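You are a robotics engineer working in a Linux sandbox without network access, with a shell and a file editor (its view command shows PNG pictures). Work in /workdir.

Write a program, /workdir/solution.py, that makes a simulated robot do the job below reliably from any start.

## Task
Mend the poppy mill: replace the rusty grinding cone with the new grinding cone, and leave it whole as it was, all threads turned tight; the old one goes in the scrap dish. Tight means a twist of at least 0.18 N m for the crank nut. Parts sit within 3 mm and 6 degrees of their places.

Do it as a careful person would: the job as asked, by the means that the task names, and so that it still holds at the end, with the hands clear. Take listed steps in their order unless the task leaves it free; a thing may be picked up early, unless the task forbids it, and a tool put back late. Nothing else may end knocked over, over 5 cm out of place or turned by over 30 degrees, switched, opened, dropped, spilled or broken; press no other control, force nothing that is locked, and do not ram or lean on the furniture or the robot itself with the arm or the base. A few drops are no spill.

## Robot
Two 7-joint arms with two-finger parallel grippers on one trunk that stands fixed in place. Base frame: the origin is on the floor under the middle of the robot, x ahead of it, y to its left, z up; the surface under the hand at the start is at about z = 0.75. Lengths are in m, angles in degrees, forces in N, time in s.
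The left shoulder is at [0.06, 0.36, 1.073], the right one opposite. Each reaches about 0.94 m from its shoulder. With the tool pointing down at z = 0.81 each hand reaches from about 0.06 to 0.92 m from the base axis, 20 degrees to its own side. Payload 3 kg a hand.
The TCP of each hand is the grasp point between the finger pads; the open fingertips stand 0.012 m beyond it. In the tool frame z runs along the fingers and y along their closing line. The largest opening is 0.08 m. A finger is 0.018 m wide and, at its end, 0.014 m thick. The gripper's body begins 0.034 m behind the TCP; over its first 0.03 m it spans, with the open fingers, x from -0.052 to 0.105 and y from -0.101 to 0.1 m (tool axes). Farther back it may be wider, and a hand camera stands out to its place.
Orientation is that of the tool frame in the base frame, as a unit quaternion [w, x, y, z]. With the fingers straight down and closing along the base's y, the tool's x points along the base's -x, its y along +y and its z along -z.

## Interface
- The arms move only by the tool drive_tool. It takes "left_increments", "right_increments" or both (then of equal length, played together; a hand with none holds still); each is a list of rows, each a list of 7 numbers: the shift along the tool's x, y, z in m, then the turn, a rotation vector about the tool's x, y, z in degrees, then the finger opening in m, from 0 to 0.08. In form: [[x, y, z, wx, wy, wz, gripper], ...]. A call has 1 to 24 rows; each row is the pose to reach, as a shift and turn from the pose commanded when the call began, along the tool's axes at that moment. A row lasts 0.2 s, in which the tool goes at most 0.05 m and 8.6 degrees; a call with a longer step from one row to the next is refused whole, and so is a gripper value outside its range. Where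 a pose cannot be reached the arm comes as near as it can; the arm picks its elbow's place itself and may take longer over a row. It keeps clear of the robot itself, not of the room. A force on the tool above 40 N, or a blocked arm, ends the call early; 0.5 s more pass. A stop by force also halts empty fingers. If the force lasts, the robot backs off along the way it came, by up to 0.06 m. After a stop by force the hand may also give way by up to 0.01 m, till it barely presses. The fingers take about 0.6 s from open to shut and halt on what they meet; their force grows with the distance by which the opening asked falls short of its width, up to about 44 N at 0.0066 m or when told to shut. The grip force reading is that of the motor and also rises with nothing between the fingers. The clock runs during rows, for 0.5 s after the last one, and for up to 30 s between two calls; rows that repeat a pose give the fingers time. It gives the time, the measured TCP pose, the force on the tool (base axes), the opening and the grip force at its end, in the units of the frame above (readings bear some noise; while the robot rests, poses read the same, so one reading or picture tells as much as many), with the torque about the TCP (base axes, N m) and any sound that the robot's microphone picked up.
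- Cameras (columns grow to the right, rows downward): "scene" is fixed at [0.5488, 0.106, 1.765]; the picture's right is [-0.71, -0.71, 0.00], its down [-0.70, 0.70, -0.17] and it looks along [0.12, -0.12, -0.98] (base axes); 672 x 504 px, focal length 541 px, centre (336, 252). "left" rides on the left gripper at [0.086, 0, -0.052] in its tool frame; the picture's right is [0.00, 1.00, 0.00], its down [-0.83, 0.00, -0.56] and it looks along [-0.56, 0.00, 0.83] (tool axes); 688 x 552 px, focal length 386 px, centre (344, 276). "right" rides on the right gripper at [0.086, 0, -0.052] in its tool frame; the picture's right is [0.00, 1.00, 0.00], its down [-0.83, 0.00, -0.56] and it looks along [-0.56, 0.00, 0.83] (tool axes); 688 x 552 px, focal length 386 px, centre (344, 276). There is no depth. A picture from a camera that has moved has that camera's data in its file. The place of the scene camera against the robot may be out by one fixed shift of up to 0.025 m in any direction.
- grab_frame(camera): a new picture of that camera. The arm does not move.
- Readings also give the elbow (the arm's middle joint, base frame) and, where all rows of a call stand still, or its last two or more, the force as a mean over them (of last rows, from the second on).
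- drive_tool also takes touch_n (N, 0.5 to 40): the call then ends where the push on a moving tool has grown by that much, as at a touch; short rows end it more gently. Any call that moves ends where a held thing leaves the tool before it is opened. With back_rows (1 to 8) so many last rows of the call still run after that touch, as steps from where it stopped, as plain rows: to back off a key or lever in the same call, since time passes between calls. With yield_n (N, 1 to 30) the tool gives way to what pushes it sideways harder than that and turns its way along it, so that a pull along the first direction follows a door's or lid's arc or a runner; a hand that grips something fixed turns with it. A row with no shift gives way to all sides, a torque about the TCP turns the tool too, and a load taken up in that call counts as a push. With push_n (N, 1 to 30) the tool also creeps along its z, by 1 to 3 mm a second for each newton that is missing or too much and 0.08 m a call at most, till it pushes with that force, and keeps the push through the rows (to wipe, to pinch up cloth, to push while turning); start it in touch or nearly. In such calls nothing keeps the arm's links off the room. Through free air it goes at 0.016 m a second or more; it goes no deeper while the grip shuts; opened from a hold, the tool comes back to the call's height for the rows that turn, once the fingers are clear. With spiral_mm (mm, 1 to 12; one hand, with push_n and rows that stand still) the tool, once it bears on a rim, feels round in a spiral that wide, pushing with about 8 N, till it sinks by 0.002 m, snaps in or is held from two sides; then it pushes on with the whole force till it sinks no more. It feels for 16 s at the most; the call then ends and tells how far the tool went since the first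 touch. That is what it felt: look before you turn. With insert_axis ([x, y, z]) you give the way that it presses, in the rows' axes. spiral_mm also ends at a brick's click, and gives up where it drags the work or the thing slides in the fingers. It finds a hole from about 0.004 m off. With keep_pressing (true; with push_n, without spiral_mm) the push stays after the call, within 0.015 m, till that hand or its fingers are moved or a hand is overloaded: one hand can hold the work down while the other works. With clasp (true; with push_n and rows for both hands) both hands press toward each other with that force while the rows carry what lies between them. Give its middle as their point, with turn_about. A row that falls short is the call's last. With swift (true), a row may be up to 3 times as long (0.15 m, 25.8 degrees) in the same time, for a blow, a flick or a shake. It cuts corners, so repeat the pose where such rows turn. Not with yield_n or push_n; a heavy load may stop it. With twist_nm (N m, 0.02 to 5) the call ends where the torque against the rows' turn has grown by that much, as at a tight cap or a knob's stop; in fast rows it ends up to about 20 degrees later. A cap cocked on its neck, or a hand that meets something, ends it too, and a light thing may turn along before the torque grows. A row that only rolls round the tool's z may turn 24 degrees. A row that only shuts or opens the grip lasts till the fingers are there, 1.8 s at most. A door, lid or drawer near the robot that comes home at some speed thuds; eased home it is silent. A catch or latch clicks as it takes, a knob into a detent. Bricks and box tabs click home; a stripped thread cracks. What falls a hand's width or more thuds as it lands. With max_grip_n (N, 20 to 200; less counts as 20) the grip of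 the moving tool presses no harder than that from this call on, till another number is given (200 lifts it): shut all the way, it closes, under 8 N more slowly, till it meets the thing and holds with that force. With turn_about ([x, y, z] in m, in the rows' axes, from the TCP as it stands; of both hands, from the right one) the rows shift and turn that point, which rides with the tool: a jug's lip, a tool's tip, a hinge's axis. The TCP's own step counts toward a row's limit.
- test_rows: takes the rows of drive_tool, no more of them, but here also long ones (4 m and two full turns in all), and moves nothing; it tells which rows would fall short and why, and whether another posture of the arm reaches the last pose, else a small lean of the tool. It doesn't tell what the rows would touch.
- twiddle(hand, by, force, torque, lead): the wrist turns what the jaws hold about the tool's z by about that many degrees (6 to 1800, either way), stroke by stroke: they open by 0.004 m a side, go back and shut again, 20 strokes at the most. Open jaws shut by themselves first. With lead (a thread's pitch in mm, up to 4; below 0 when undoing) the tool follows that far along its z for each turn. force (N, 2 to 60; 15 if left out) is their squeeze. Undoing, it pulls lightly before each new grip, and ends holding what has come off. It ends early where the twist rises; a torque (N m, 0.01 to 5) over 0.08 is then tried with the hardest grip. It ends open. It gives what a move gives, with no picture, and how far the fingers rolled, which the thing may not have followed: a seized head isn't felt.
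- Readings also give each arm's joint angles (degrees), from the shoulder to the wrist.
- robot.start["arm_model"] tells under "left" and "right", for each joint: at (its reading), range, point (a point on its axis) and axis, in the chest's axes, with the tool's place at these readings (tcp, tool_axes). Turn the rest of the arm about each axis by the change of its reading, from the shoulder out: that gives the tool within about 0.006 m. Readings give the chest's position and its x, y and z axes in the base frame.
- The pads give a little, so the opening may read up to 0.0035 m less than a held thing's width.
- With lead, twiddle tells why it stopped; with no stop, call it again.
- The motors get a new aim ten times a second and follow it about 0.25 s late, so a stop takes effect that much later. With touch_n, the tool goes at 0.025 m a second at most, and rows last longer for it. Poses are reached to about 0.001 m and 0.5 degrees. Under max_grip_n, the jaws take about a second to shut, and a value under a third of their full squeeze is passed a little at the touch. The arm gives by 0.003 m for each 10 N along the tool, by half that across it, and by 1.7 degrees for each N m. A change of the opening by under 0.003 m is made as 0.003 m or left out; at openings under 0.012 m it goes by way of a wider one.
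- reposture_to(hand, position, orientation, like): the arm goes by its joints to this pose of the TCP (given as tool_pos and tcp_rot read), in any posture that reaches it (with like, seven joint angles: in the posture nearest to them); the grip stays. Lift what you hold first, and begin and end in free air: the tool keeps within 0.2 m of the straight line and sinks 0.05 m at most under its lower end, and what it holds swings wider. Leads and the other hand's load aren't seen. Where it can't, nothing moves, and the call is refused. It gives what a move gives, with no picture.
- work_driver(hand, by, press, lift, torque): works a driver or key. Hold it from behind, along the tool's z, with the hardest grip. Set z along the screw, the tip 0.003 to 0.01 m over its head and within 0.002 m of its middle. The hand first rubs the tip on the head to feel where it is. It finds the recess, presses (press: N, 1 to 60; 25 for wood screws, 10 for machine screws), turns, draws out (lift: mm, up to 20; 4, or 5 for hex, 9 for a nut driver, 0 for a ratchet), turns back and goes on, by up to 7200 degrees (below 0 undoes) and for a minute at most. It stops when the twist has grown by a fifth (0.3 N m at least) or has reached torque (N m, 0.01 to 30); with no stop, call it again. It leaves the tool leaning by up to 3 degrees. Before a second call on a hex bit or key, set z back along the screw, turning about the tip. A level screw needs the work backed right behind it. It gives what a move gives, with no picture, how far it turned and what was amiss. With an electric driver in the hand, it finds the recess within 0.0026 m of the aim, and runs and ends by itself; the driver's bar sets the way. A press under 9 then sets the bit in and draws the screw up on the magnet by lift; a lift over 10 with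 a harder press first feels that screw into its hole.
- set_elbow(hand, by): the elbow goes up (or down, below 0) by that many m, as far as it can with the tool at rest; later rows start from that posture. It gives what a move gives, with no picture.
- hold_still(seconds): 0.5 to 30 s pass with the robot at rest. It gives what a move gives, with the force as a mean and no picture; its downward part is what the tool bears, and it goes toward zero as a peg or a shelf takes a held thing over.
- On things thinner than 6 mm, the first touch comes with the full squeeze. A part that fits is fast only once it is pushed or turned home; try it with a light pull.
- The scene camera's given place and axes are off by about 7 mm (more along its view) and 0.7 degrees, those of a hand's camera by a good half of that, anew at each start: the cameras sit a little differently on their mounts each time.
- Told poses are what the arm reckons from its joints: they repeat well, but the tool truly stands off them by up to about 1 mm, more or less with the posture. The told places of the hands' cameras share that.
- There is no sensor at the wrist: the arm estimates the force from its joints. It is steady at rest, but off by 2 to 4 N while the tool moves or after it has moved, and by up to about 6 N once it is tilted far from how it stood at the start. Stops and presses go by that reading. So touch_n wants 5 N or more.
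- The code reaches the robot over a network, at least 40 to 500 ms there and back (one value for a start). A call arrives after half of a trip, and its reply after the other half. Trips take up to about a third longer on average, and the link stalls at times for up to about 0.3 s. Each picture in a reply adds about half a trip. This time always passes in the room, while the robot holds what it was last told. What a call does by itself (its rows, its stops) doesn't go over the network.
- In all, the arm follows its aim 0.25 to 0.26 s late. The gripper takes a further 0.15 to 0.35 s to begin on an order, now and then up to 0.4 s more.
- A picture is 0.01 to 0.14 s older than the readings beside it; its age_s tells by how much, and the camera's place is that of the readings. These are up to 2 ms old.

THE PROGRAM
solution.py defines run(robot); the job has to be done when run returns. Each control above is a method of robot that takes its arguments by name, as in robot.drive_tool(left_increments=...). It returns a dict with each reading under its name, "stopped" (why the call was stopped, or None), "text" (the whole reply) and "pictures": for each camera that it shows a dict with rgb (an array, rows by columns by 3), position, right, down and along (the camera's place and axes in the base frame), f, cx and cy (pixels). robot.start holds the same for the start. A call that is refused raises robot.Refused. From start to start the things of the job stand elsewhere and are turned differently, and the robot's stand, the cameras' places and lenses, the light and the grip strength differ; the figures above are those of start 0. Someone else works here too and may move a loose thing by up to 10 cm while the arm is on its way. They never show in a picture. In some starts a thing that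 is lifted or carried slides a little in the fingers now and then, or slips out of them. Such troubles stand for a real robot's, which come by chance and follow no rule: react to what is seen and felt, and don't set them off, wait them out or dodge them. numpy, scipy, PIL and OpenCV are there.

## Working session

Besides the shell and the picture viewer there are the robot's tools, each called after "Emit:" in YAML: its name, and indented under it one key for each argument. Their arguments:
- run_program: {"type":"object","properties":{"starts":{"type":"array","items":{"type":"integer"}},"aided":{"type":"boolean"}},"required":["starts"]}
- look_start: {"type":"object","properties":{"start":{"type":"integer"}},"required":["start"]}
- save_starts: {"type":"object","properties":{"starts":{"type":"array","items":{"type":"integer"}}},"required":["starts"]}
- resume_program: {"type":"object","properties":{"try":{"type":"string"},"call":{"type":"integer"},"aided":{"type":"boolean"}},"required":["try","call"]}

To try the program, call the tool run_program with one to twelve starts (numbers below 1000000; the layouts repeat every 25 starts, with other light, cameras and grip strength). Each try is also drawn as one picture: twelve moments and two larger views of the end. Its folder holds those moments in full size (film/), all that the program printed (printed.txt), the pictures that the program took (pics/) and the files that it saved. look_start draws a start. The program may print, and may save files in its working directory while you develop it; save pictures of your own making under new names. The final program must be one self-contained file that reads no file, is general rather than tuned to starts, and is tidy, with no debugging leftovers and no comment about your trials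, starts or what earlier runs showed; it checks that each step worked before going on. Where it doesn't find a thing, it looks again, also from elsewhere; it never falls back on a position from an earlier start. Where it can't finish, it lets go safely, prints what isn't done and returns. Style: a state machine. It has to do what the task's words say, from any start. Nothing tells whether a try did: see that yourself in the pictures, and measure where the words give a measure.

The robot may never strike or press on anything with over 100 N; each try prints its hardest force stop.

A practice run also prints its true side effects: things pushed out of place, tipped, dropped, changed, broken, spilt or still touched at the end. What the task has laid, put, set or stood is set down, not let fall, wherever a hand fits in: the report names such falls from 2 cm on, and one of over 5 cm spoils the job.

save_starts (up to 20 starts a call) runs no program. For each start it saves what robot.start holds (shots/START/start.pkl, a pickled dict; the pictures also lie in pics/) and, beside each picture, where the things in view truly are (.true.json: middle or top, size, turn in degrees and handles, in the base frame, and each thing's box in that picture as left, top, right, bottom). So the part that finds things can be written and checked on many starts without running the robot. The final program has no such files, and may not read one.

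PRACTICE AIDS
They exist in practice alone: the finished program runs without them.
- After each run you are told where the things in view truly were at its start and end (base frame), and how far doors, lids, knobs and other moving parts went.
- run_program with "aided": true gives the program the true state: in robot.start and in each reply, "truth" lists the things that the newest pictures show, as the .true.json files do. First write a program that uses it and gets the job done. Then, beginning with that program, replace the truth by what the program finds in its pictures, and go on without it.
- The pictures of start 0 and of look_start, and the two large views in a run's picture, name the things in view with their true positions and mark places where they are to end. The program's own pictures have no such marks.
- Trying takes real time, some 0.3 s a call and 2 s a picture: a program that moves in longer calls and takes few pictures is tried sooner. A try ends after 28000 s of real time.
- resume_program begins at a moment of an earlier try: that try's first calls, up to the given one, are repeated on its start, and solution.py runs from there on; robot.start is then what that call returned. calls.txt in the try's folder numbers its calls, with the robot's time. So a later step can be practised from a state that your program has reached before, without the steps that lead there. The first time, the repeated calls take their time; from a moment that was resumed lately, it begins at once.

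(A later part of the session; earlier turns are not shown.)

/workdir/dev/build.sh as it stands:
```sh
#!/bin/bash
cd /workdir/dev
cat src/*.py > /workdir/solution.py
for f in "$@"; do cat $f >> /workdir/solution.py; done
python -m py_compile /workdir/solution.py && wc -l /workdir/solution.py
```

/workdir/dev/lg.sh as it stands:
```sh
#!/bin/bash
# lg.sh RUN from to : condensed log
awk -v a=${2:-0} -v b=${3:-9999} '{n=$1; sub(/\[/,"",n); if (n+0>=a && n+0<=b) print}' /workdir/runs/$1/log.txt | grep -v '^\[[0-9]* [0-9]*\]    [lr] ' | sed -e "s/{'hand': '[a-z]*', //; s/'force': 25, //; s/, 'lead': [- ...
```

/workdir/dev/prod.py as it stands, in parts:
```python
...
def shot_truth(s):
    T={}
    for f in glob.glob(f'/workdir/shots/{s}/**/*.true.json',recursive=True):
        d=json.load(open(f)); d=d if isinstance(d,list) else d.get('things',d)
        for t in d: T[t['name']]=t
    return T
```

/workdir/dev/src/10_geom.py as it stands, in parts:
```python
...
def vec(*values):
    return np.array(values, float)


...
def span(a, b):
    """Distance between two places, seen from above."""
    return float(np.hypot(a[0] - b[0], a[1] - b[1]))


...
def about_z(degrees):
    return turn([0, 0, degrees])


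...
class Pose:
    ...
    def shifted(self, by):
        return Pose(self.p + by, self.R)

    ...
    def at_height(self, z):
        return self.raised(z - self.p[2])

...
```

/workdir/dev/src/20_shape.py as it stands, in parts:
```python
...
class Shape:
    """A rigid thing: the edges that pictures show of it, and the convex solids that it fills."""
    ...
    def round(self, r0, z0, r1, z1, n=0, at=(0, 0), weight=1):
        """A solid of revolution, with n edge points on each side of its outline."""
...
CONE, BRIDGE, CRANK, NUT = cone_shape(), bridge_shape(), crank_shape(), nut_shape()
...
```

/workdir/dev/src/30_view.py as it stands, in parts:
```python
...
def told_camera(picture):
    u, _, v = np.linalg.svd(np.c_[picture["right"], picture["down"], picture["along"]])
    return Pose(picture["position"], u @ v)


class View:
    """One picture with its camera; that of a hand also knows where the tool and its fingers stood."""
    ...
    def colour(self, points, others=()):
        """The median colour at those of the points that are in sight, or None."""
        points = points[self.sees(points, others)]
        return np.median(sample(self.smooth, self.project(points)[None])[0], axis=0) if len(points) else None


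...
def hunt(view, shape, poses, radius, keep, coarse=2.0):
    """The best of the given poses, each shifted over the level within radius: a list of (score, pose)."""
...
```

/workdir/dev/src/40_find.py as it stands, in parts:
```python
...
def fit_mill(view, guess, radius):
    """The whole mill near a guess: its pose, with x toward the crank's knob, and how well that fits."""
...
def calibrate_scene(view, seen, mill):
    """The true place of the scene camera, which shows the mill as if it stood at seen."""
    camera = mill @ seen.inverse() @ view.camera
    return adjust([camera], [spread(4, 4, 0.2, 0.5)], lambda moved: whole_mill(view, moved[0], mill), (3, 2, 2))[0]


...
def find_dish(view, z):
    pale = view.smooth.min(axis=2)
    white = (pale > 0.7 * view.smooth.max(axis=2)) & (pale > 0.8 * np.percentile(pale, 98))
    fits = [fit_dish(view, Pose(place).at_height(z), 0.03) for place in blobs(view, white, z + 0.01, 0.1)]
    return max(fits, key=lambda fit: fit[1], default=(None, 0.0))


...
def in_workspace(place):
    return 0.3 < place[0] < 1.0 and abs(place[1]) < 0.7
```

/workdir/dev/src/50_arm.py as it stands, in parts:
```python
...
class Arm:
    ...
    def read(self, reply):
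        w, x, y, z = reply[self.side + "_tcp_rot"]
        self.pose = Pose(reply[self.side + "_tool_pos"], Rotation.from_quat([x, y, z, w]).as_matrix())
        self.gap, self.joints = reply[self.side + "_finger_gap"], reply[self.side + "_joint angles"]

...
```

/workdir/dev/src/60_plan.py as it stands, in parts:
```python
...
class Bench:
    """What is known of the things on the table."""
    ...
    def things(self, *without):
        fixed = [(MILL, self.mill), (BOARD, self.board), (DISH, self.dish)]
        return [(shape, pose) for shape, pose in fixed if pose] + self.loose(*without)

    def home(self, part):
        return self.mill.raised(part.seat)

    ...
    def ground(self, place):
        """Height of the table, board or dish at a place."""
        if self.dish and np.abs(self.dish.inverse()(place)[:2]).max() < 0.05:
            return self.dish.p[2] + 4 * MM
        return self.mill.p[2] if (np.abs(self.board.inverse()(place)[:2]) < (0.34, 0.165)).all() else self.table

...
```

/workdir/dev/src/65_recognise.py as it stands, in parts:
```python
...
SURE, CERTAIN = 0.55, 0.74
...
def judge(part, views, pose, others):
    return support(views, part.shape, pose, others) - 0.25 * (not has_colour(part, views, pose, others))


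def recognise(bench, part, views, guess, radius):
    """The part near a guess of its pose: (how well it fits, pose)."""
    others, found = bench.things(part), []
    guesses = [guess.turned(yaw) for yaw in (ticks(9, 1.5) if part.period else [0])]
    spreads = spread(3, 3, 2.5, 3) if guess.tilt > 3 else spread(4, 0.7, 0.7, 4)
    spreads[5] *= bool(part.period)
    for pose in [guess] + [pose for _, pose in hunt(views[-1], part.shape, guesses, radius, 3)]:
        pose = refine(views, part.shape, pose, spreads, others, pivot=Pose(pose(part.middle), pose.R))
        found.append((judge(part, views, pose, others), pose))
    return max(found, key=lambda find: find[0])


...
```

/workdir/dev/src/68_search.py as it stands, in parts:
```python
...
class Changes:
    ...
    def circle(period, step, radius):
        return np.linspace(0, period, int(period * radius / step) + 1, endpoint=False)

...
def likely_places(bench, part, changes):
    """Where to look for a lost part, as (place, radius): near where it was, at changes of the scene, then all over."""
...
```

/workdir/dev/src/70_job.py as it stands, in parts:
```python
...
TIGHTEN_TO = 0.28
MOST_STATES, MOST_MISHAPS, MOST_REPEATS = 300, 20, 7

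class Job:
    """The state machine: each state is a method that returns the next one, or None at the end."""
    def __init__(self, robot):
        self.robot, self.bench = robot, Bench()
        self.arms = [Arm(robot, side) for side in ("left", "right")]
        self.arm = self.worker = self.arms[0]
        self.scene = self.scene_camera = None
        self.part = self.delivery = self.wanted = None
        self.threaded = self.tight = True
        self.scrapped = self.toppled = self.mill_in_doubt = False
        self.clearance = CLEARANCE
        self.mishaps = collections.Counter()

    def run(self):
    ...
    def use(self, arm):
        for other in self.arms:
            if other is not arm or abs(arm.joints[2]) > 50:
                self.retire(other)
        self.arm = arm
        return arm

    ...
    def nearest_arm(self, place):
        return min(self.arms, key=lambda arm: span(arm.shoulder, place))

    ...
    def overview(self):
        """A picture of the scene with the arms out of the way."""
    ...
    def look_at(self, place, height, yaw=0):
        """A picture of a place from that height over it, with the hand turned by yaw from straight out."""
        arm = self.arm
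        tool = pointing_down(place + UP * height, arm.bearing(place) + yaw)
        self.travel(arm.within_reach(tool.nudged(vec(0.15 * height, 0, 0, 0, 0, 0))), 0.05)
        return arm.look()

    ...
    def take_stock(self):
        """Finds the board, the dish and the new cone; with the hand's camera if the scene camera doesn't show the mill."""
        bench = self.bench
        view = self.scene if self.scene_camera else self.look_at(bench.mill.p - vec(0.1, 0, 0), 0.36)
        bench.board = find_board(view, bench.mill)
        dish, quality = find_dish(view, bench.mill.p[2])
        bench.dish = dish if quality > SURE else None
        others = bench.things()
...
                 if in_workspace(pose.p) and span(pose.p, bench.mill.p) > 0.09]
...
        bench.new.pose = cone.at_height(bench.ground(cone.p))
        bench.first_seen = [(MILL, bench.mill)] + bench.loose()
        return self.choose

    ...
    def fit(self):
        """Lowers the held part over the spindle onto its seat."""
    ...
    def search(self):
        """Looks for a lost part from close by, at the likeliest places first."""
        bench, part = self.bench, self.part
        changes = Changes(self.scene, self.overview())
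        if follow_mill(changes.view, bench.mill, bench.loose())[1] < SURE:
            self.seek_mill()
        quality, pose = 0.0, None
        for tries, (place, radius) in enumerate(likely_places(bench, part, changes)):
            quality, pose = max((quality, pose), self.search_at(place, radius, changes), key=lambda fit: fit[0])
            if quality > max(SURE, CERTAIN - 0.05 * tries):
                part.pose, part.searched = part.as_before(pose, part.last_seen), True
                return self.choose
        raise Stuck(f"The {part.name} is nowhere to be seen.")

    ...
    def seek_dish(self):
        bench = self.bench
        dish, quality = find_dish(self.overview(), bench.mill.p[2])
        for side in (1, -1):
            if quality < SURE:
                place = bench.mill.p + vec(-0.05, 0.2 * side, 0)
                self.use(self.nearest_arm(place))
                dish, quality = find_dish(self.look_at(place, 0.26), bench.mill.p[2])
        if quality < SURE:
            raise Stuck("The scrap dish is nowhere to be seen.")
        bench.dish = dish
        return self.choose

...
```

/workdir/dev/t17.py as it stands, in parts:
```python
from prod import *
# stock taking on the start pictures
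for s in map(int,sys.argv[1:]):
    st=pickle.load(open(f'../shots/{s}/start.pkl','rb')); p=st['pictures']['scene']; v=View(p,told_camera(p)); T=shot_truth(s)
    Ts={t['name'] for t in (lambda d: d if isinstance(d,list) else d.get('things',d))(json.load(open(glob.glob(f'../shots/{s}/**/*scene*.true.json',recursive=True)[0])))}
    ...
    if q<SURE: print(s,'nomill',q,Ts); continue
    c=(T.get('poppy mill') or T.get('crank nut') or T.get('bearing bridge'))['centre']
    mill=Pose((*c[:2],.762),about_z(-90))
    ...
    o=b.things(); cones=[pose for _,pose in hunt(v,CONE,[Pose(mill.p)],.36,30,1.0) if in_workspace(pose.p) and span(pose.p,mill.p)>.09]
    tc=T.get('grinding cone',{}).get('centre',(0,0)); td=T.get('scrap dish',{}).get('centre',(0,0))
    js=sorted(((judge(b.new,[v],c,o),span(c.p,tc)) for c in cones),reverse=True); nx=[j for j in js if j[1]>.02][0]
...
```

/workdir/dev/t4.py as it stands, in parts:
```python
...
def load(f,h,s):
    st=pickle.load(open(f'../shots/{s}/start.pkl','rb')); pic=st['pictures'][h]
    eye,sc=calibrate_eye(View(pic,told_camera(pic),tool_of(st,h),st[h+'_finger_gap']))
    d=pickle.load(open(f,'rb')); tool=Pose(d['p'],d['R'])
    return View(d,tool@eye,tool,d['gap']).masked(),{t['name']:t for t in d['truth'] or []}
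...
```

View /workdir/dev/m1.png

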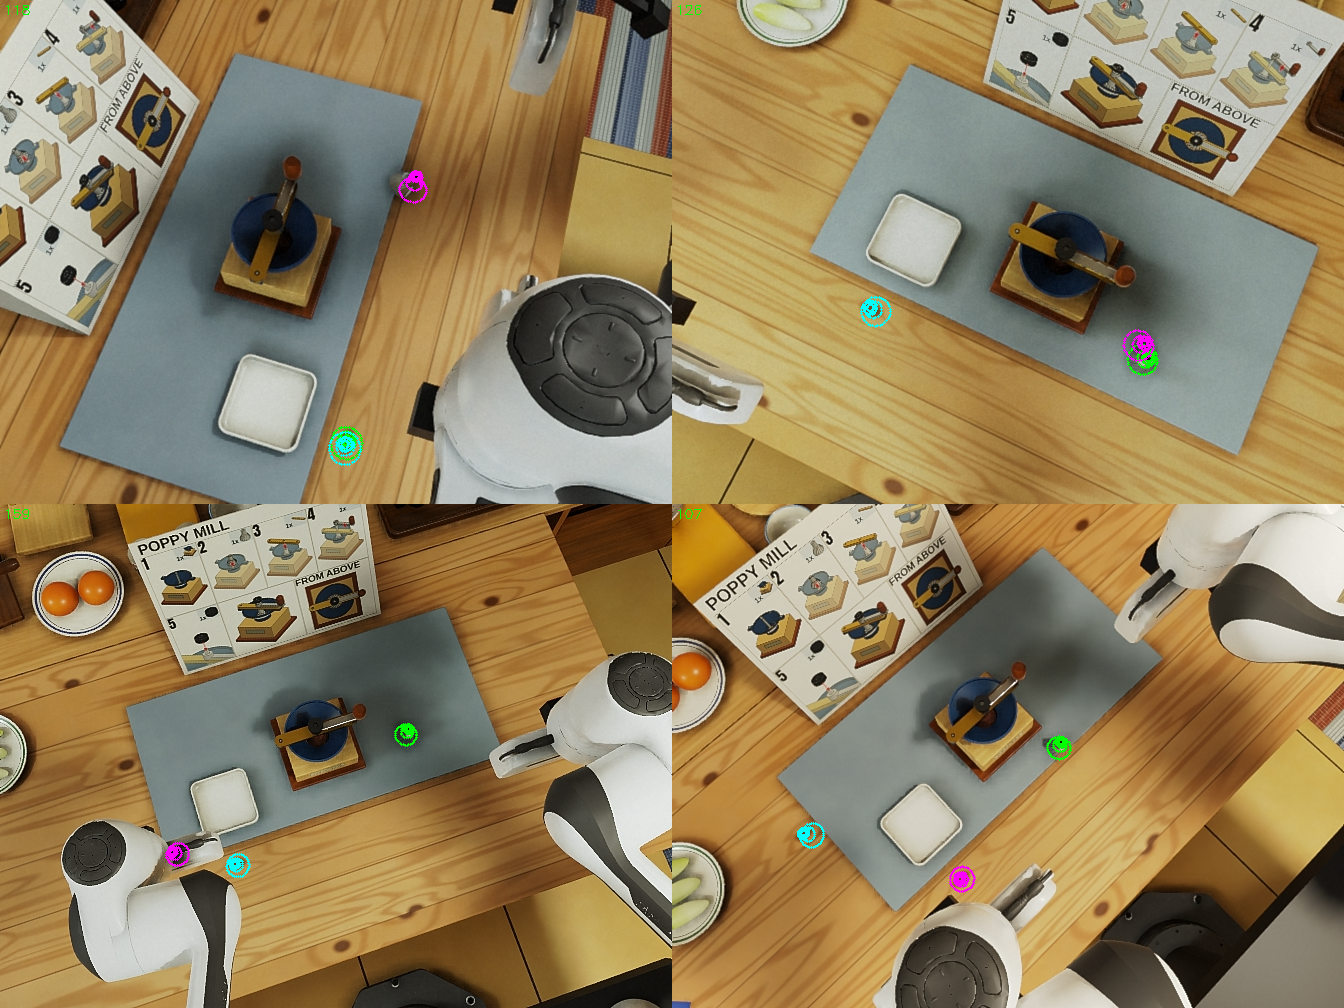

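```bash
cd /workdir/dev; cat > t18.py <<'E'
from prod import *
out={}
for s in map(int,sys.argv[2:]):
    st=pickle.load(open(f'../shots/{s}/start.pkl','rb')); p=st['pictures']['scene']; v=View(p,told_camera(p)); T=shot_truth(s)
    c=(T.get('poppy mill') or T.get('crank nut') or T.get('bearing bridge'))['centre']
    mill=Pose((*c[:2],.762),about_z(-90))
    seen,q2=fit_mill(v,mill,.04); v.camera=calibrate_scene(v,seen,mill)
    b=Bench(); b.mill=mill
    for part in b.parts[:4]: part.pose=b.home(part)
    b.board=mill.shifted(vec(.03,0,0)); b.dish=mill.shifted(vec(-.055,.205,0))
    o=b.things(); cones=[pose for _,pose in hunt(v,CONE,[Pose(mill.p)],.36,30,1.0) if in_workspace(pose.p) and span(pose.p,mill.p)>.09]
    tc=T['grinding cone']['centre']
    body=Shape().circle(15,14,12).circle(8,30,12).points
    out[s]=[(judge(b.new,[v],c,o),span(c.p,tc),v.colour(c(b.new.core)),v.colour(c(body)),c.p) for c in cones]
pickle.dump(out,open(sys.argv[1],'wb'))
E
(timeout 560 python t18.py /tmp/a.pkl 27 $(seq 0 12) $(seq 101 129) & timeout 560 python t18.py /tmp/b.pkl $(seq 13 24) $(seq 130 159); wait); python - <<'E'
import pickle,numpy as np
O={**pickle.load(open('/tmp/a.pkl','rb')),**pickle.load(open('/tmp/b.pkl','rb'))}
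def g(c): return 0 if c is None else c.min()/c.max()
for k in (2,3):
  for w,cap in ((0,1),(.5,.5),(1,.5),(1,.45),(.5,.6),(1,.6)):
    M=[]
    for s,L in O.items():
        sc=[(l[0]+w*min(g(l[k]),cap),l[1]) for l in L]
        t=max([a for a,e in sc if e<.018],default=0); f=max(a for a,e in sc if e>=.03); M.append((round(float(t-f),2),s))
    print(k,w,cap,sorted(M)[:6])
T=[max([l for l in L if l[1]<.018],key=lambda l:l[0]) for L in O.values() if any(l[1]<.018 for l in L)]
print(np.percentile([g(l[2]) for l in T],[0,5,50,100]),np.percentile([g(l[3]) for l in T],[0,5,50,100]))
W=[l for L in O.values() for l in L if l[1]>.03 and l[0]>.62]
print(np.percentile([g(l[2]) for l in W],[0,50,80,90,100]),np.percentile([g(l[3]) for l in W],[0,50,80,90,100]))
E
```

```text
2 0 1 [(-0.03, 118), (0.03, 107), (0.09, 0), (0.09, 11), (0.09, 18), (0.09, 145)]
2 0.5 0.5 [(0.03, 118), (0.1, 111), (0.12, 114), (0.14, 18), (0.14, 107), (0.15, 19)]
2 1 0.5 [(0.09, 118), (0.1, 111), (0.12, 114), (0.14, 18), (0.15, 19), (0.15, 159)]
2 1 0.45 [(0.06, 118), (0.1, 111), (0.12, 114), (0.14, 18), (0.15, 19), (0.15, 159)]
2 0.5 0.6 [(0.03, 118), (0.1, 111), (0.12, 114), (0.15, 19), (0.15, 159), (0.16, 18)]
2 1 0.6 [(0.01, 118), (0.1, 111), (0.12, 114), (0.15, 19), (0.15, 159), (0.16, 156)]
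3 0 1 [(-0.03, 118), (0.03, 107), (0.09, 0), (0.09, 11), (0.09, 18), (0.09, 145)]
3 0.5 0.5 [(0.03, 118), (0.1, 111), (0.12, 18), (0.12, 114), (0.13, 107), (0.15, 19)]
3 1 0.5 [(0.08, 118), (0.09, 18), (0.1, 111), (0.12, 114), (0.15, 19), (0.15, 159)]
3 1 0.45 [(0.03, 118), (0.1, 111), (0.12, 114), (0.14, 18), (0.15, 19), (0.15, 159)]
3 0.5 0.6 [(0.03, 118), (0.1, 111), (0.11, 18), (0.12, 114), (0.15, 19), (0.15, 159)]
3 1 0.6 [(0.03, 118), (0.05, 18), (0.1, 111), (0.12, 114), (0.14, 143), (0.15, 19)]
[0.47838652 0.60933647 0.73830628 0.95735538] [0.45131275 0.50702324 0.70823485 0.92666322]
[0.22305804 0.3080195  0.59856737 0.73754014 0.95550209] [0.252022   0.32784572 0.62274441 0.73270245 0.91362101]
```

```bash
cd /workdir/dev; python - <<'E'
def sub(f,a,b):
    s=open(f).read(); assert s.count(a)==1,(f,a,s.count(a)); open(f,'w').write(s.replace(a,b))
sub('src/70_job.py','''        bench.dish = dish if quality > SURE else None
        others = bench.things()
        cones = [pose for _, pose in hunt(view, CONE, [Pose(bench.mill.p)], 0.36, 30, 1.0)
                 if in_workspace(pose.p) and span(pose.p, bench.mill.p) > 0.09]
        cone = max(cones, key=lambda pose: judge(bench.new, [view], pose, others))
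        bench.new.pose = cone.at_height(bench.ground(cone.p))
''','''        bench.dish = dish if quality > CERTAIN else None
        bench.new.pose = find_new_cone(bench, view)
''')
sub('src/65_recognise.py','''def recognise(bench''','''def find_new_cone(bench, view):
    """The likeliest place of the new cone; it is told from knots in the wood by being grey."""
    def likeness(pose):
        colour = view.colour(pose(bench.new.core))
        greyness = 0.0 if colour is None else colour.min() / (colour.max() + 1)
        return judge(bench.new, [view], pose, bench.things()) + min(greyness, 0.5)

    cone = max((pose for _, pose in hunt(view, CONE, [Pose(bench.mill.p)], 0.36, 30, 1.0)
                if in_workspace(pose.p) and span(pose.p, bench.mill.p) > 0.09), key=likeness)
    return cone.at_height(bench.ground(cone.p))


def recognise(bench''')
sub('src/70_job.py','''        dish, quality = find_dish(self.overview(), bench.mill.p[2])
        for side in (1, -1):
            if quality < SURE:
                place = bench.mill.p + vec(-0.05, 0.2 * side, 0)
                self.use(self.nearest_arm(place))
                dish, quality = find_dish(self.look_at(place, 0.26), bench.mill.p[2])
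''','''        dish, quality = find_dish(self.overview(), bench.mill.p[2])
        for side in (1, -1):
            if quality < CERTAIN:
                place = bench.mill.p + vec(-0.05, 0.2 * side, 0)
                self.use(self.nearest_arm(place))
                dish, quality = max((dish, quality), find_dish(self.look_at(place, 0.26), place[2]), key=lambda fit: fit[1])
''')
sub('src/70_job.py','MOST_STATES, MOST_MISHAPS, MOST_REPEATS = 300, 20, 7','MOST_STATES, MOST_MISHAPS, MOST_REPEATS, MOST_SEARCHES = 300, 20, 7, 70')
sub('src/70_job.py','''        self.mishaps = collections.Counter()
''','''        self.mishaps, self.searches = collections.Counter(), 0
''')
sub('src/70_job.py','''        for tries, (place, radius) in enumerate(likely_places(bench, part, changes)):
''','''        for tries, (place, radius) in enumerate(likely_places(bench, part, changes)[:MOST_SEARCHES - self.searches]):
            self.searches += 1
''')
E
cd ..; dev/lg.sh 026_start11 0 9999 200 | grep -n "MISHAP\|follow_mill\|lower\|plan\|spot\|END" | cut -c1-200 | sed -n 1,70p
```

```text
19:[24 218] lower lean1 [574.5 -99.8 750.5] y75.1 t0.0
22:[30 227] plan crank right h0 lean0 askew0 open+20 at [0. 0. 7.]
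24:[33 231] plan crank right h0 lean0 askew0 open+20 at [ 0. -0. 7.]
29:[42 245] lower lean0 [574.7 61.2 750.2] y-90.2 t0.0
32:[47 254] plan bridge right h0 lean0 askew0 open+20 at [0. 0. 6.]
34:[51 259] plan bridge right h0 lean0 askew0 open+20 at [-0. -0. 6.]
39:[60 275] lower lean0 [ 534.5 -159.8 752.6] y-45.2 t0.0
42:[65 282] plan rusty cone right h0 lean0 askew0 open+20 at [ 0. 0. 14.3]
44:[69 291] plan rusty cone right h0 lean1 askew0 open+20 at [ 0.1 -0. 13.3]
47:[75 306] MISHAP The rusty cone slipped out of the fingers.
49:[78 310] follow_mill q0.97 [764.2 -79.8 762.5] y-90.2 t0.0 was [764.5 -79.8 762.5] y-90.2 t0.0 true None (0.0s)
53:[87 329] spot rusty cone askew=False q0.41 [770.3 -93.1 861.6] y113.0 t110.4 | q0.36 [774.5 -91.4 859.8] y130.0 t109.8 ERR [-1.9 5.8 9.9] true [764. -80. 844.] y-87.0 t0 (5.6s)
54:[87 329] spot rusty cone askew=True q0.45 [762.3 -81.4 842.6] y-154.5 t11.5 | q0.44 [763.8 -82.5 842.6] y-51.6 t11.3 ERR [-5.9 -2.8 20.1] true [764. -80. 844.] y-87.0 t0 (8.4s)
56:[87 329] plan rusty cone right h0 lean0 askew0 open+20 at [ 0. 0. 14.6]
58:[89 351] plan rusty cone right h0 lean0 askew0 open+20 at [ 0. 0. 14.3]
64:[98 369] lower lean0 [698. 115.8 768.1] y-90.4 t0.0
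67:[103 376] plan new cone right h0 lean0 askew0 open+20 at [0. 0. 6.]
69:[107 382] plan new cone right h0 lean0 askew0 open+20 at [-0. 0. 6.]
74:[116 394] follow_mill q0.90 [764.6 -80.1 762.5] y-90.0 t0.0 was [764.5 -79.8 762.5] y-90.2 t0.0 true [0.765, -0.08, 0.832] (0.1s)
77:[122 406] plan bridge right h0 lean0 askew0 open+20 at [-0. 0. 9.1]
79:[126 412] plan bridge right h0 lean0 askew0 open+20 at [-0. -0. 9.]
84:[135 424] follow_mill q0.94 [764.4 -79.6 762.5] y-90.0 t0.0 was [764.5 -79.8 762.5] y-90.2 t0.0 true [0.765, -0.08, 0.832] (0.1s)
87:[141 448] plan crank right h0 lean0 askew0 open+20 at [0. 0. 7.]
89:[145 453] plan crank right h0 lean1 askew0 open+20 at [ 0. -0. 7.]
94:[153 466] MISHAP The crank slipped out of the fingers.
96:[156 471] follow_mill q0.96 [764.2 -79.9 762.5] y-90.2 t0.0 was [764.5 -79.8 762.5] y-90.2 t0.0 true None (0.0s)
100:[165 490] spot crank askew=False q0.38 [676.9 -78.8 781.5] y-79.2 t82.9 | q0.38 [ 765.5 -147.6 865.4] y171.5 t9.1 ERR [ 14.8 -33.6 -30.5] true [689. -83. 813.] y178.0 t89 (48.4s)
101:[165 490] spot crank askew=True q0.38 [667.4 -84.2 771.4] y-78.3 t87.6 | q0.28 [ 715.7 -129.8 844.4] y-80.6 t147.9 ERR [ 10.2 -34.8 -37.2] true [689. -83. 813.] y178.0 t89 (96.7s)
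103:[172 534] spot crank askew=False q0.51 [688.3 -57.8 797.9] y97.9 t175.3 | q0.45 [ 697.5 -148.6 759.2] y94.6 t4.5 ERR [ 0.1 -17.8 -32.6] true [689. -83. 813.] y178.0 t89 (11.4s)
104:[172 534] spot crank askew=True q0.83 [703.3 -63.1 852. ] y-111.8 t89.2 | q0.56 [708.7 -55.7 844.2] y-107.9 t91.6 ERR [ 0.2 -0.8 -0.1] true [689. -83. 813.] y178.0 t89 (24.3s)
106:[172 534] plan crank right h2 lean40 askew90 open+20 at [0. 0. 3.]
108:[175 570] plan crank right h2 lean25 askew90 open+20 at [ 0. -0. 3.]
110:[178 574] plan crank right h2 lean20 askew90 open+20 at [-0. -0. 3.]
116:[187 589] lower lean45 [ 510.4 -182.6 799.7] y-112.4 t45.0
117:[192 597] MISHAP The crank didn't stand upright, and needs a second look.
120:[196 604] follow_mill q0.95 [765.7 -80.2 762.5] y-90.1 t0.0 was [764.5 -79.8 762.5] y-90.2 t0.0 true None (0.1s)
123:[202 616] spot crank askew=False q0.81 [ 526. -173.7 762.5] y-113.2 t96.2 | q0.81 [ 526.8 -174. 761.1] y-111.4 t91.2 ERR [-0.9 0.1 0.3] true [ 531. -220. 761.] y-112.0 t90 (17.3s)
125:[202 616] plan crank right h1 lean20 askew76 open+20 at [ 0.6 -0. 4.5]
127:[204 635] plan crank right h1 lean20 askew71 open+20 at [0.1 0. 3.2]
133:[213 649] lower lean50 [ 535.5 -215.8 753.8] y179.8 t20.0
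134:[218 658] MISHAP The crank didn't stand upright, and needs a second look.
136:[221 664] follow_mill q0.95 [765.8 -80.2 762.5] y-90.1 t0.0 was [764.5 -79.8 762.5] y-90.2 t0.0 true None (0.0s)
139:[227 676] spot crank askew=False q0.93 [ 535.3 -214.5 750.1] y179.5 t0.4 | q0.93 [ 535.3 -214.5 750.1] y179.5 t0.4 ERR [ 0. -0.2 0.4] true [ 494. -214. 771.] y179.0 t0 (17.5s)
141:[227 676] plan crank right h0 lean0 askew0 open+20 at [0. 0. 7.]
143:[230 696] plan crank right h0 lean0 askew0 open+20 at [0. 0. 7.]
148:[239 709] follow_mill q0.95 [766.3 -79.9 762.6] y-89.8 t0.0 was [764.5 -79.8 762.5] y-90.2 t0.0 true [0.767, -0.081, 0.832] (0.1s)
151:[245 726] plan crank nut right h0 lean0 askew0 open+20 at [0. 0. 3.]
153:[248 731] plan crank nut right h0 lean0 askew0 open+20 at [ 0. -0. 3.]
158:[257 743] follow_mill q0.96 [766.5 -80.4 762.5] y-89.7 t0.0 was [766.3 -79.9 762.6] y-89.8 t0.0 true [0.767, -0.081, 0.832] (0.1s)
170:[275 954] END crank nut [766.2 -80.4 890.4] y-89.8 t0.4
171:[275 954] END crank [766.1 -80.2 876.9] y-89.5 t1.0
172:[275 954] END bridge [766.7 -80.3 867.5] y-90.1 t1.1
173:[275 954] END rusty cone [697.5 116.7 767.4] y-90.4 t0.4
174:[275 954] END new cone [766. -79.3 823.2] y-89.8 t0.8
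```

```bash
cd /workdir/dev; python - <<'E'
import pickle
print(pickle.load(open('../shots/130/start.pkl','rb'))['pictures']['scene']['position'])
E
cat > force.py <<'E'

_run0 = run
def run(robot):
    if np.linalg.norm(np.array(robot.start['pictures']['scene']['position']) - np.array(_FORCE)) < 1e-3:
        ov = Job.overview
        def blind(self):
            v = ov(self); v.rgb = v.rgb * 0 + 120; v.smooth = v.smooth * 0 + 120; return v
        Job.overview = blind; print('BLIND')
    _run0(robot)
E
python - <<'E'
import pickle
p=pickle.load(open('/workdir/shots/130/start.pkl','rb'))['pictures']['scene']['position']
open('/workdir/dev/force.py','a').write(f"_FORCE = {list(map(float,p))}\n")
E
python mock.py 1 27 134 2>&1 | tail -8; ./build.sh hook.py force.py
```

```text
[0.2491 0.0516 2.0602]
The mill is mended and the rusty cone lies in the scrap dish.
1 [ 0.77 -0.08] [ 0.69 -0.25] calls 144 pics 41 clock 731 cpu 9 19 []
The crank has turned away from its place.
The mill is mended and the rusty cone lies in the scrap dish.
27 [0.77 0.02] [ 0.7  -0.21] calls 203 pics 60 clock 1136 cpu 11 31 []
The crank has turned away from its place.
The mill is mended and the rusty cone lies in the scrap dish.
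134 [0.77 0.02] [ 0.73 -0.15] calls 190 pics 56 clock 1110 cpu 11 28 []
2022 /workdir/solution.py
```

Emit:
run_program:
  starts: [27,134,130,118,111,114,122,145,107,116,149,143]
  aided: true

```text
start 27: the program ran to its end; ended at 956 s after 261 calls; force stops 0; side effects: none; picture: runs/030_start27/film.png
truly, at the start (base frame, m): grinding cone middle [0.696, -0.208, 0.784], turned 126.0 degrees; bearing bridge middle [0.765, 0.02, 0.871], turned -90.0 degrees; mill crank middle [0.765, -0.021, 0.897], turned -90.0 degrees; crank nut middle [0.765, 0.02, 0.898], turned -90.0 degrees; rusty grinding cone middle [0.765, 0.02, 0.844], turned -90.0 degrees; dish top [0.71, 0.225, 0.766], turned -90.0 degrees; scrap dish middle [0.71, 0.225, 0.771], turned -90.0 degrees; poppy mill middle [0.765, 0.02, 0.832], turned -90.0 degrees
truly, at the end (base frame, m): grinding cone middle [0.765, 0.02, 0.844], turned 150.0 degrees; bearing bridge middle [0.764, 0.02, 0.871], turned -90.0 degrees; mill crank middle [0.765, -0.022, 0.897], turned -90.0 degrees; crank nut middle [0.765, 0.02, 0.898], turned -118.0 degrees; rusty grinding cone middle [0.705, 0.236, 0.788], turned -90.0 degrees; dish top [0.71, 0.225, 0.766], turned -90.0 degrees; scrap dish middle [0.71, 0.225, 0.771], turned -90.0 degrees
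The new grinding cone slipped out of the fingers.
The bearing bridge isn't where it was expected.
The crank slipped out of the fingers.
The crank didn't stand upright, and needs a second look.
The mill is mended and the rusty cone lies in the scrap dish.
calls 261 clock 955

start 134: the program ran to its end; ended at 676 s after 185 calls; force stops 0; side effects: none; picture: runs/030_start134/film.png
truly, at the start (base frame, m): grinding cone middle [0.727, -0.151, 0.784], turned 21.0 degrees; bearing bridge middle [0.765, 0.02, 0.871], turned -90.0 degrees; mill crank middle [0.765, -0.022, 0.897], turned -90.0 degrees; crank nut middle [0.765, 0.02, 0.898], turned -90.0 degrees; rusty grinding cone middle [0.765, 0.02, 0.844], turned -90.0 degrees; dish top [0.71, 0.225, 0.766], turned -90.0 degrees; scrap dish middle [0.71, 0.225, 0.771], turned -90.0 degrees; poppy mill middle [0.765, 0.02, 0.832], turned -90.0 degrees
truly, at the end (base frame, m): grinding cone middle [0.764, 0.02, 0.844], turned 22.0 degrees; bearing bridge middle [0.764, 0.02, 0.871], turned -90.0 degrees; mill crank middle [0.765, -0.021, 0.897], turned -90.0 degrees; crank nut middle [0.765, 0.02, 0.898], turned -134.0 degrees; rusty grinding cone middle [0.709, 0.225, 0.788], turned -90.0 degrees; dish top [0.71, 0.225, 0.766], turned -90.0 degrees
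The mill is mended and the rusty cone lies in the scrap dish.
calls 185 clock 675

start 130: the program did not end by itself; ended at 436 s after 96 calls; force stops 0; side effects: none; picture: runs/030_start130/film.png
truly, at the start (base frame, m): grinding cone middle [0.645, -0.118, 0.784], turned 54.0 degrees; bearing bridge middle [0.765, -0.08, 0.871], turned -90.0 degrees; mill crank middle [0.765, -0.121, 0.897], turned -90.0 degrees; crank nut middle [0.765, -0.08, 0.898], turned -90.0 degrees; rusty grinding cone middle [0.765, -0.08, 0.844], turned -90.0 degrees; dish top [0.71, 0.125, 0.766], turned -90.0 degrees; scrap dish middle [0.71, 0.125, 0.771], turned -90.0 degrees
truly, at the end (base frame, m): grinding cone middle [0.645, -0.118, 0.784], turned 54.0 degrees; bearing bridge middle [0.765, -0.08, 0.871], turned -90.0 degrees; mill crank middle [0.576, 0.018, 0.771], turned -90.0 degrees; crank nut middle [0.662, -0.079, 0.77], turned -32.0 degrees; rusty grinding cone middle [0.765, -0.08, 0.844], turned -90.0 degrees; dish top [0.71, 0.125, 0.766], turned -90.0 degrees; poppy mill middle [0.765, -0.08, 0.832], turned -90.0 degrees; mill work board middle [0.795, -0.08, 0.756], turned -90.0 degrees; scrap dish middle [0.71, 0.125, 0.771], turned -90.0 degrees; mill leaflet middle [1.085, -0.08, 0.883], turned -90.0 degrees
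BLIND
The crank nut slipped out of the fingers.
The crank slipped out of the fingers.

start 118: the program ran to its end; ended at 621 s after 178 calls; force stops 0; side effects: none; picture: runs/030_start118/film.png
truly, at the start (base frame, m): grinding cone middle [0.615, -0.159, 0.779], turned -23.0 degrees; bearing bridge middle [0.765, 0.02, 0.871], turned -90.0 degrees; mill crank middle [0.765, -0.021, 0.897], turned -90.0 degrees; crank nut middle [0.765, 0.02, 0.898], turned -90.0 degrees; rusty grinding cone middle [0.765, 0.02, 0.844], turned -90.0 degrees; dish top [0.71, 0.225, 0.766], turned -90.0 degrees; scrap dish middle [0.71, 0.225, 0.771], turned -90.0 degrees
truly, at the end (base frame, m): grinding cone middle [0.765, 0.02, 0.844], turned -4.0 degrees; bearing bridge middle [0.766, 0.02, 0.871], turned -90.0 degrees; mill crank middle [0.767, -0.021, 0.897], turned -89.0 degrees; crank nut middle [0.765, 0.02, 0.898], turned -118.0 degrees; rusty grinding cone middle [0.708, 0.228, 0.788], turned -91.0 degrees; dish top [0.71, 0.225, 0.766], turned -90.0 degrees
The new grinding cone isn't where it was expected.
The mill is mended and the rusty cone lies in the scrap dish.
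calls 178 clock 621

start 111: the program ran to its end; ended at 585 s after 168 calls; force stops 0; side effects: none; picture: runs/030_start111/film.png
truly, at the start (base frame, m): grinding cone middle [0.651, -0.26, 0.784], turned -70.0 degrees; bearing bridge middle [0.765, -0.08, 0.871], turned -90.0 degrees; mill crank middle [0.765, -0.122, 0.897], turned -90.0 degrees; crank nut middle [0.765, -0.08, 0.898], turned -90.0 degrees; rusty grinding cone middle [0.765, -0.08, 0.844], turned -90.0 degrees; dish top [0.71, 0.125, 0.766], turned -90.0 degrees; poppy mill middle [0.765, -0.08, 0.832], turned -90.0 degrees; scrap dish middle [0.71, 0.125, 0.771], turned -90.0 degrees; mill work board middle [0.795, -0.08, 0.756], turned -90.0 degrees
truly, at the end (base frame, m): grinding cone middle [0.765, -0.08, 0.844], turned -60.0 degrees; bearing bridge middle [0.765, -0.08, 0.871], turned -90.0 degrees; mill crank middle [0.766, -0.122, 0.897], turned -88.0 degrees; crank nut middle [0.765, -0.08, 0.898], turned 65.0 degrees; rusty grinding cone middle [0.696, 0.112, 0.788], turned -90.0 degrees; dish top [0.71, 0.125, 0.766], turned -90.0 degrees
The mill is mended and the rusty cone lies in the scrap dish.
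calls 168 clock 585

start 114: the program ran to its end; ended at 729 s after 211 calls; force stops 0; side effects: none; picture: runs/030_start114/film.png
truly, at the start (base frame, m): grinding cone middle [0.698, -0.209, 0.784], turned -14.0 degrees; bearing bridge middle [0.765, 0.02, 0.871], turned -90.0 degrees; mill crank middle [0.765, -0.022, 0.897], turned -90.0 degrees; crank nut middle [0.765, 0.02, 0.898], turned -90.0 degrees; rusty grinding cone middle [0.765, 0.02, 0.844], turned -90.0 degrees; dish top [0.71, 0.225, 0.766], turned -90.0 degrees; scrap dish middle [0.71, 0.225, 0.771], turned -90.0 degrees; poppy mill middle [0.765, 0.02, 0.832], turned -90.0 degrees; mill work board middle [0.795, 0.02, 0.756], turned -90.0 degrees
truly, at the end (base frame, m): grinding cone middle [0.765, 0.02, 0.844], turned -18.0 degrees; bearing bridge middle [0.765, 0.02, 0.871], turned -90.0 degrees; mill crank middle [0.765, -0.022, 0.897], turned -90.0 degrees; crank nut middle [0.765, 0.02, 0.898], turned -120.0 degrees; rusty grinding cone middle [0.706, 0.233, 0.788], turned -90.0 degrees; dish top [0.71, 0.225, 0.766], turned -90.0 degrees
The crank has turned away from its place.
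The mill is mended and the rusty cone lies in the scrap dish.
calls 211 clock 729

start 122: the program ran to its end; ended at 616 s after 182 calls; force stops 0; side effects: none; picture: runs/030_start122/film.png
truly, at the start (base frame, m): grinding cone middle [0.685, -0.249, 0.784], turned -54.0 degrees; bearing bridge middle [0.765, -0.08, 0.871], turned -90.0 degrees; mill crank middle [0.765, -0.121, 0.897], turned -90.0 degrees; crank nut middle [0.765, -0.08, 0.898], turned -90.0 degrees; rusty grinding cone middle [0.765, -0.08, 0.844], turned -90.0 degrees; dish top [0.71, 0.125, 0.766], turned -90.0 degrees; scrap dish middle [0.71, 0.125, 0.771], turned -90.0 degrees; poppy mill middle [0.765, -0.08, 0.832], turned -90.0 degrees; mill work board middle [0.795, -0.08, 0.756], turned -90.0 degrees
truly, at the end (base frame, m): grinding cone middle [0.764, -0.08, 0.844], turned -43.0 degrees; bearing bridge middle [0.766, -0.08, 0.871], turned -90.0 degrees; mill crank middle [0.766, -0.121, 0.897], turned -88.0 degrees; crank nut middle [0.765, -0.08, 0.898], turned 61.0 degrees; rusty grinding cone middle [0.696, 0.115, 0.788], turned -90.0 degrees; dish top [0.71, 0.125, 0.766], turned -90.0 degrees
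The bearing bridge isn't where it was expected.
The mill is mended and the rusty cone lies in the scrap dish.
calls 182 clock 616

start 145: the program ran to its end; ended at 648 s after 165 calls; force stops 0; side effects: none; picture: runs/030_start145/film.png
truly, at the start (base frame, m): grinding cone middle [0.647, 0.032, 0.784], turned 177.0 degrees; bearing bridge middle [0.765, 0.07, 0.871], turned -90.0 degrees; mill crank middle [0.765, 0.028, 0.897], turned -90.0 degrees; crank nut middle [0.765, 0.07, 0.898], turned -90.0 degrees; rusty grinding cone middle [0.765, 0.07, 0.844], turned -90.0 degrees; dish top [0.71, 0.275, 0.766], turned -90.0 degrees; scrap dish middle [0.71, 0.275, 0.771], turned -90.0 degrees; poppy mill middle [0.765, 0.07, 0.832], turned -90.0 degrees
truly, at the end (base frame, m): grinding cone middle [0.765, 0.07, 0.844], turned -176.0 degrees; bearing bridge middle [0.765, 0.07, 0.871], turned -90.0 degrees; mill crank middle [0.764, 0.028, 0.897], turned -91.0 degrees; crank nut middle [0.765, 0.07, 0.898], turned -118.0 degrees; rusty grinding cone middle [0.707, 0.278, 0.788], turned -90.0 degrees; dish top [0.71, 0.275, 0.766], turned -90.0 degrees
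The mill is mended and the rusty cone lies in the scrap dish.
calls 165 clock 647

start 107: the program ran to its end; ended at 628 s after 183 calls; force stops 0; side effects: none; picture: runs/030_start107/film.png
truly, at the start (base frame, m): grinding cone middle [0.642, -0.051, 0.784], turned 161.0 degrees; bearing bridge middle [0.765, 0.02, 0.871], turned -90.0 degrees; mill crank middle [0.765, -0.022, 0.897], turned -90.0 degrees; crank nut middle [0.765, 0.02, 0.898], turned -90.0 degrees; rusty grinding cone middle [0.765, 0.02, 0.844], turned -90.0 degrees; dish top [0.71, 0.225, 0.766], turned -90.0 degrees; poppy mill middle [0.765, 0.02, 0.832], turned -90.0 degrees; scrap dish middle [0.71, 0.225, 0.771], turned -90.0 degrees; mill work board middle [0.795, 0.02, 0.756], turned -90.0 degrees
truly, at the end (base frame, m): grinding cone middle [0.765, 0.02, 0.844], turned 171.0 degrees; bearing bridge middle [0.766, 0.02, 0.871], turned -90.0 degrees; mill crank middle [0.766, -0.022, 0.897], turned -89.0 degrees; crank nut middle [0.765, 0.02, 0.898], turned -121.0 degrees; rusty grinding cone middle [0.71, 0.226, 0.788], turned -90.0 degrees; dish top [0.71, 0.225, 0.766], turned -90.0 degrees
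The bearing bridge slipped out of the fingers.
The mill is mended and the rusty cone lies in the scrap dish.
calls 183 clock 628

start 116: the program ran to its end; ended at 589 s after 171 calls; force stops 0; side effects: none; picture: runs/030_start116/film.png
truly, at the start (base frame, m): grinding cone middle [0.731, -0.237, 0.784], turned 61.0 degrees; bearing bridge middle [0.765, -0.03, 0.871], turned -90.0 degrees; mill crank middle [0.765, -0.072, 0.897], turned -90.0 degrees; crank nut middle [0.765, -0.03, 0.898], turned -90.0 degrees; rusty grinding cone middle [0.765, -0.03, 0.844], turned -90.0 degrees; dish top [0.71, 0.175, 0.766], turned -90.0 degrees; scrap dish middle [0.71, 0.175, 0.771], turned -90.0 degrees; poppy mill middle [0.765, -0.03, 0.832], turned -90.0 degrees; mill work board middle [0.795, -0.03, 0.756], turned -90.0 degrees
truly, at the end (base frame, m): grinding cone middle [0.765, -0.03, 0.844], turned 62.0 degrees; bearing bridge middle [0.765, -0.03, 0.871], turned -90.0 degrees; mill crank middle [0.765, -0.071, 0.897], turned -90.0 degrees; crank nut middle [0.765, -0.03, 0.898], turned 65.0 degrees; rusty grinding cone middle [0.698, 0.162, 0.788], turned -91.0 degrees; dish top [0.71, 0.175, 0.766], turned -90.0 degrees
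The mill is mended and the rusty cone lies in the scrap dish.
calls 171 clock 589

start 149: the program ran to its end; ended at 593 s after 169 calls; force stops 0; side effects: none; picture: runs/030_start149/film.png
truly, at the start (base frame, m): grinding cone middle [0.713, -0.267, 0.784], turned -173.0 degrees; bearing bridge middle [0.765, -0.03, 0.871], turned -90.0 degrees; mill crank middle [0.765, -0.072, 0.897], turned -90.0 degrees; crank nut middle [0.765, -0.03, 0.898], turned -90.0 degrees; rusty grinding cone middle [0.765, -0.03, 0.844], turned -90.0 degrees; dish top [0.71, 0.175, 0.766], turned -90.0 degrees; scrap dish middle [0.71, 0.175, 0.771], turned -90.0 degrees; poppy mill middle [0.765, -0.03, 0.832], turned -90.0 degrees; mill work board middle [0.795, -0.03, 0.756], turned -90.0 degrees
truly, at the end (base frame, m): grinding cone middle [0.765, -0.03, 0.844], turned -153.0 degrees; bearing bridge middle [0.765, -0.03, 0.871], turned -90.0 degrees; mill crank middle [0.765, -0.071, 0.897], turned -90.0 degrees; crank nut middle [0.765, -0.03, 0.898], turned 66.0 degrees; rusty grinding cone middle [0.697, 0.164, 0.788], turned -92.0 degrees; dish top [0.71, 0.175, 0.766], turned -90.0 degrees
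The mill is mended and the rusty cone lies in the scrap dish.
calls 169 clock 593

start 143: the program ran to its end; ended at 670 s after 180 calls; force stops 0; side effects: none; picture: runs/030_start143/film.png
truly, at the start (base frame, m): grinding cone middle [0.615, -0.159, 0.779], turned -23.0 degrees; bearing bridge middle [0.765, 0.02, 0.871], turned -90.0 degrees; mill crank middle [0.765, -0.021, 0.897], turned -90.0 degrees; crank nut middle [0.765, 0.02, 0.898], turned -90.0 degrees; rusty grinding cone middle [0.765, 0.02, 0.844], turned -90.0 degrees; dish top [0.71, 0.225, 0.766], turned -90.0 degrees; scrap dish middle [0.71, 0.225, 0.771], turned -90.0 degrees
truly, at the end (base frame, m): grinding cone middle [0.765, 0.02, 0.844], turned -3.0 degrees; bearing bridge middle [0.765, 0.02, 0.871], turned -90.0 degrees; mill crank middle [0.765, -0.021, 0.897], turned -90.0 degrees; crank nut middle [0.765, 0.02, 0.898], turned -119.0 degrees; rusty grinding cone middle [0.709, 0.23, 0.788], turned -95.0 degrees; dish top [0.71, 0.225, 0.766], turned -90.0 degrees
The new grinding cone isn't where it was expected.
The mill is mended and the rusty cone lies in the scrap dish.
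calls 180 clock 670
```

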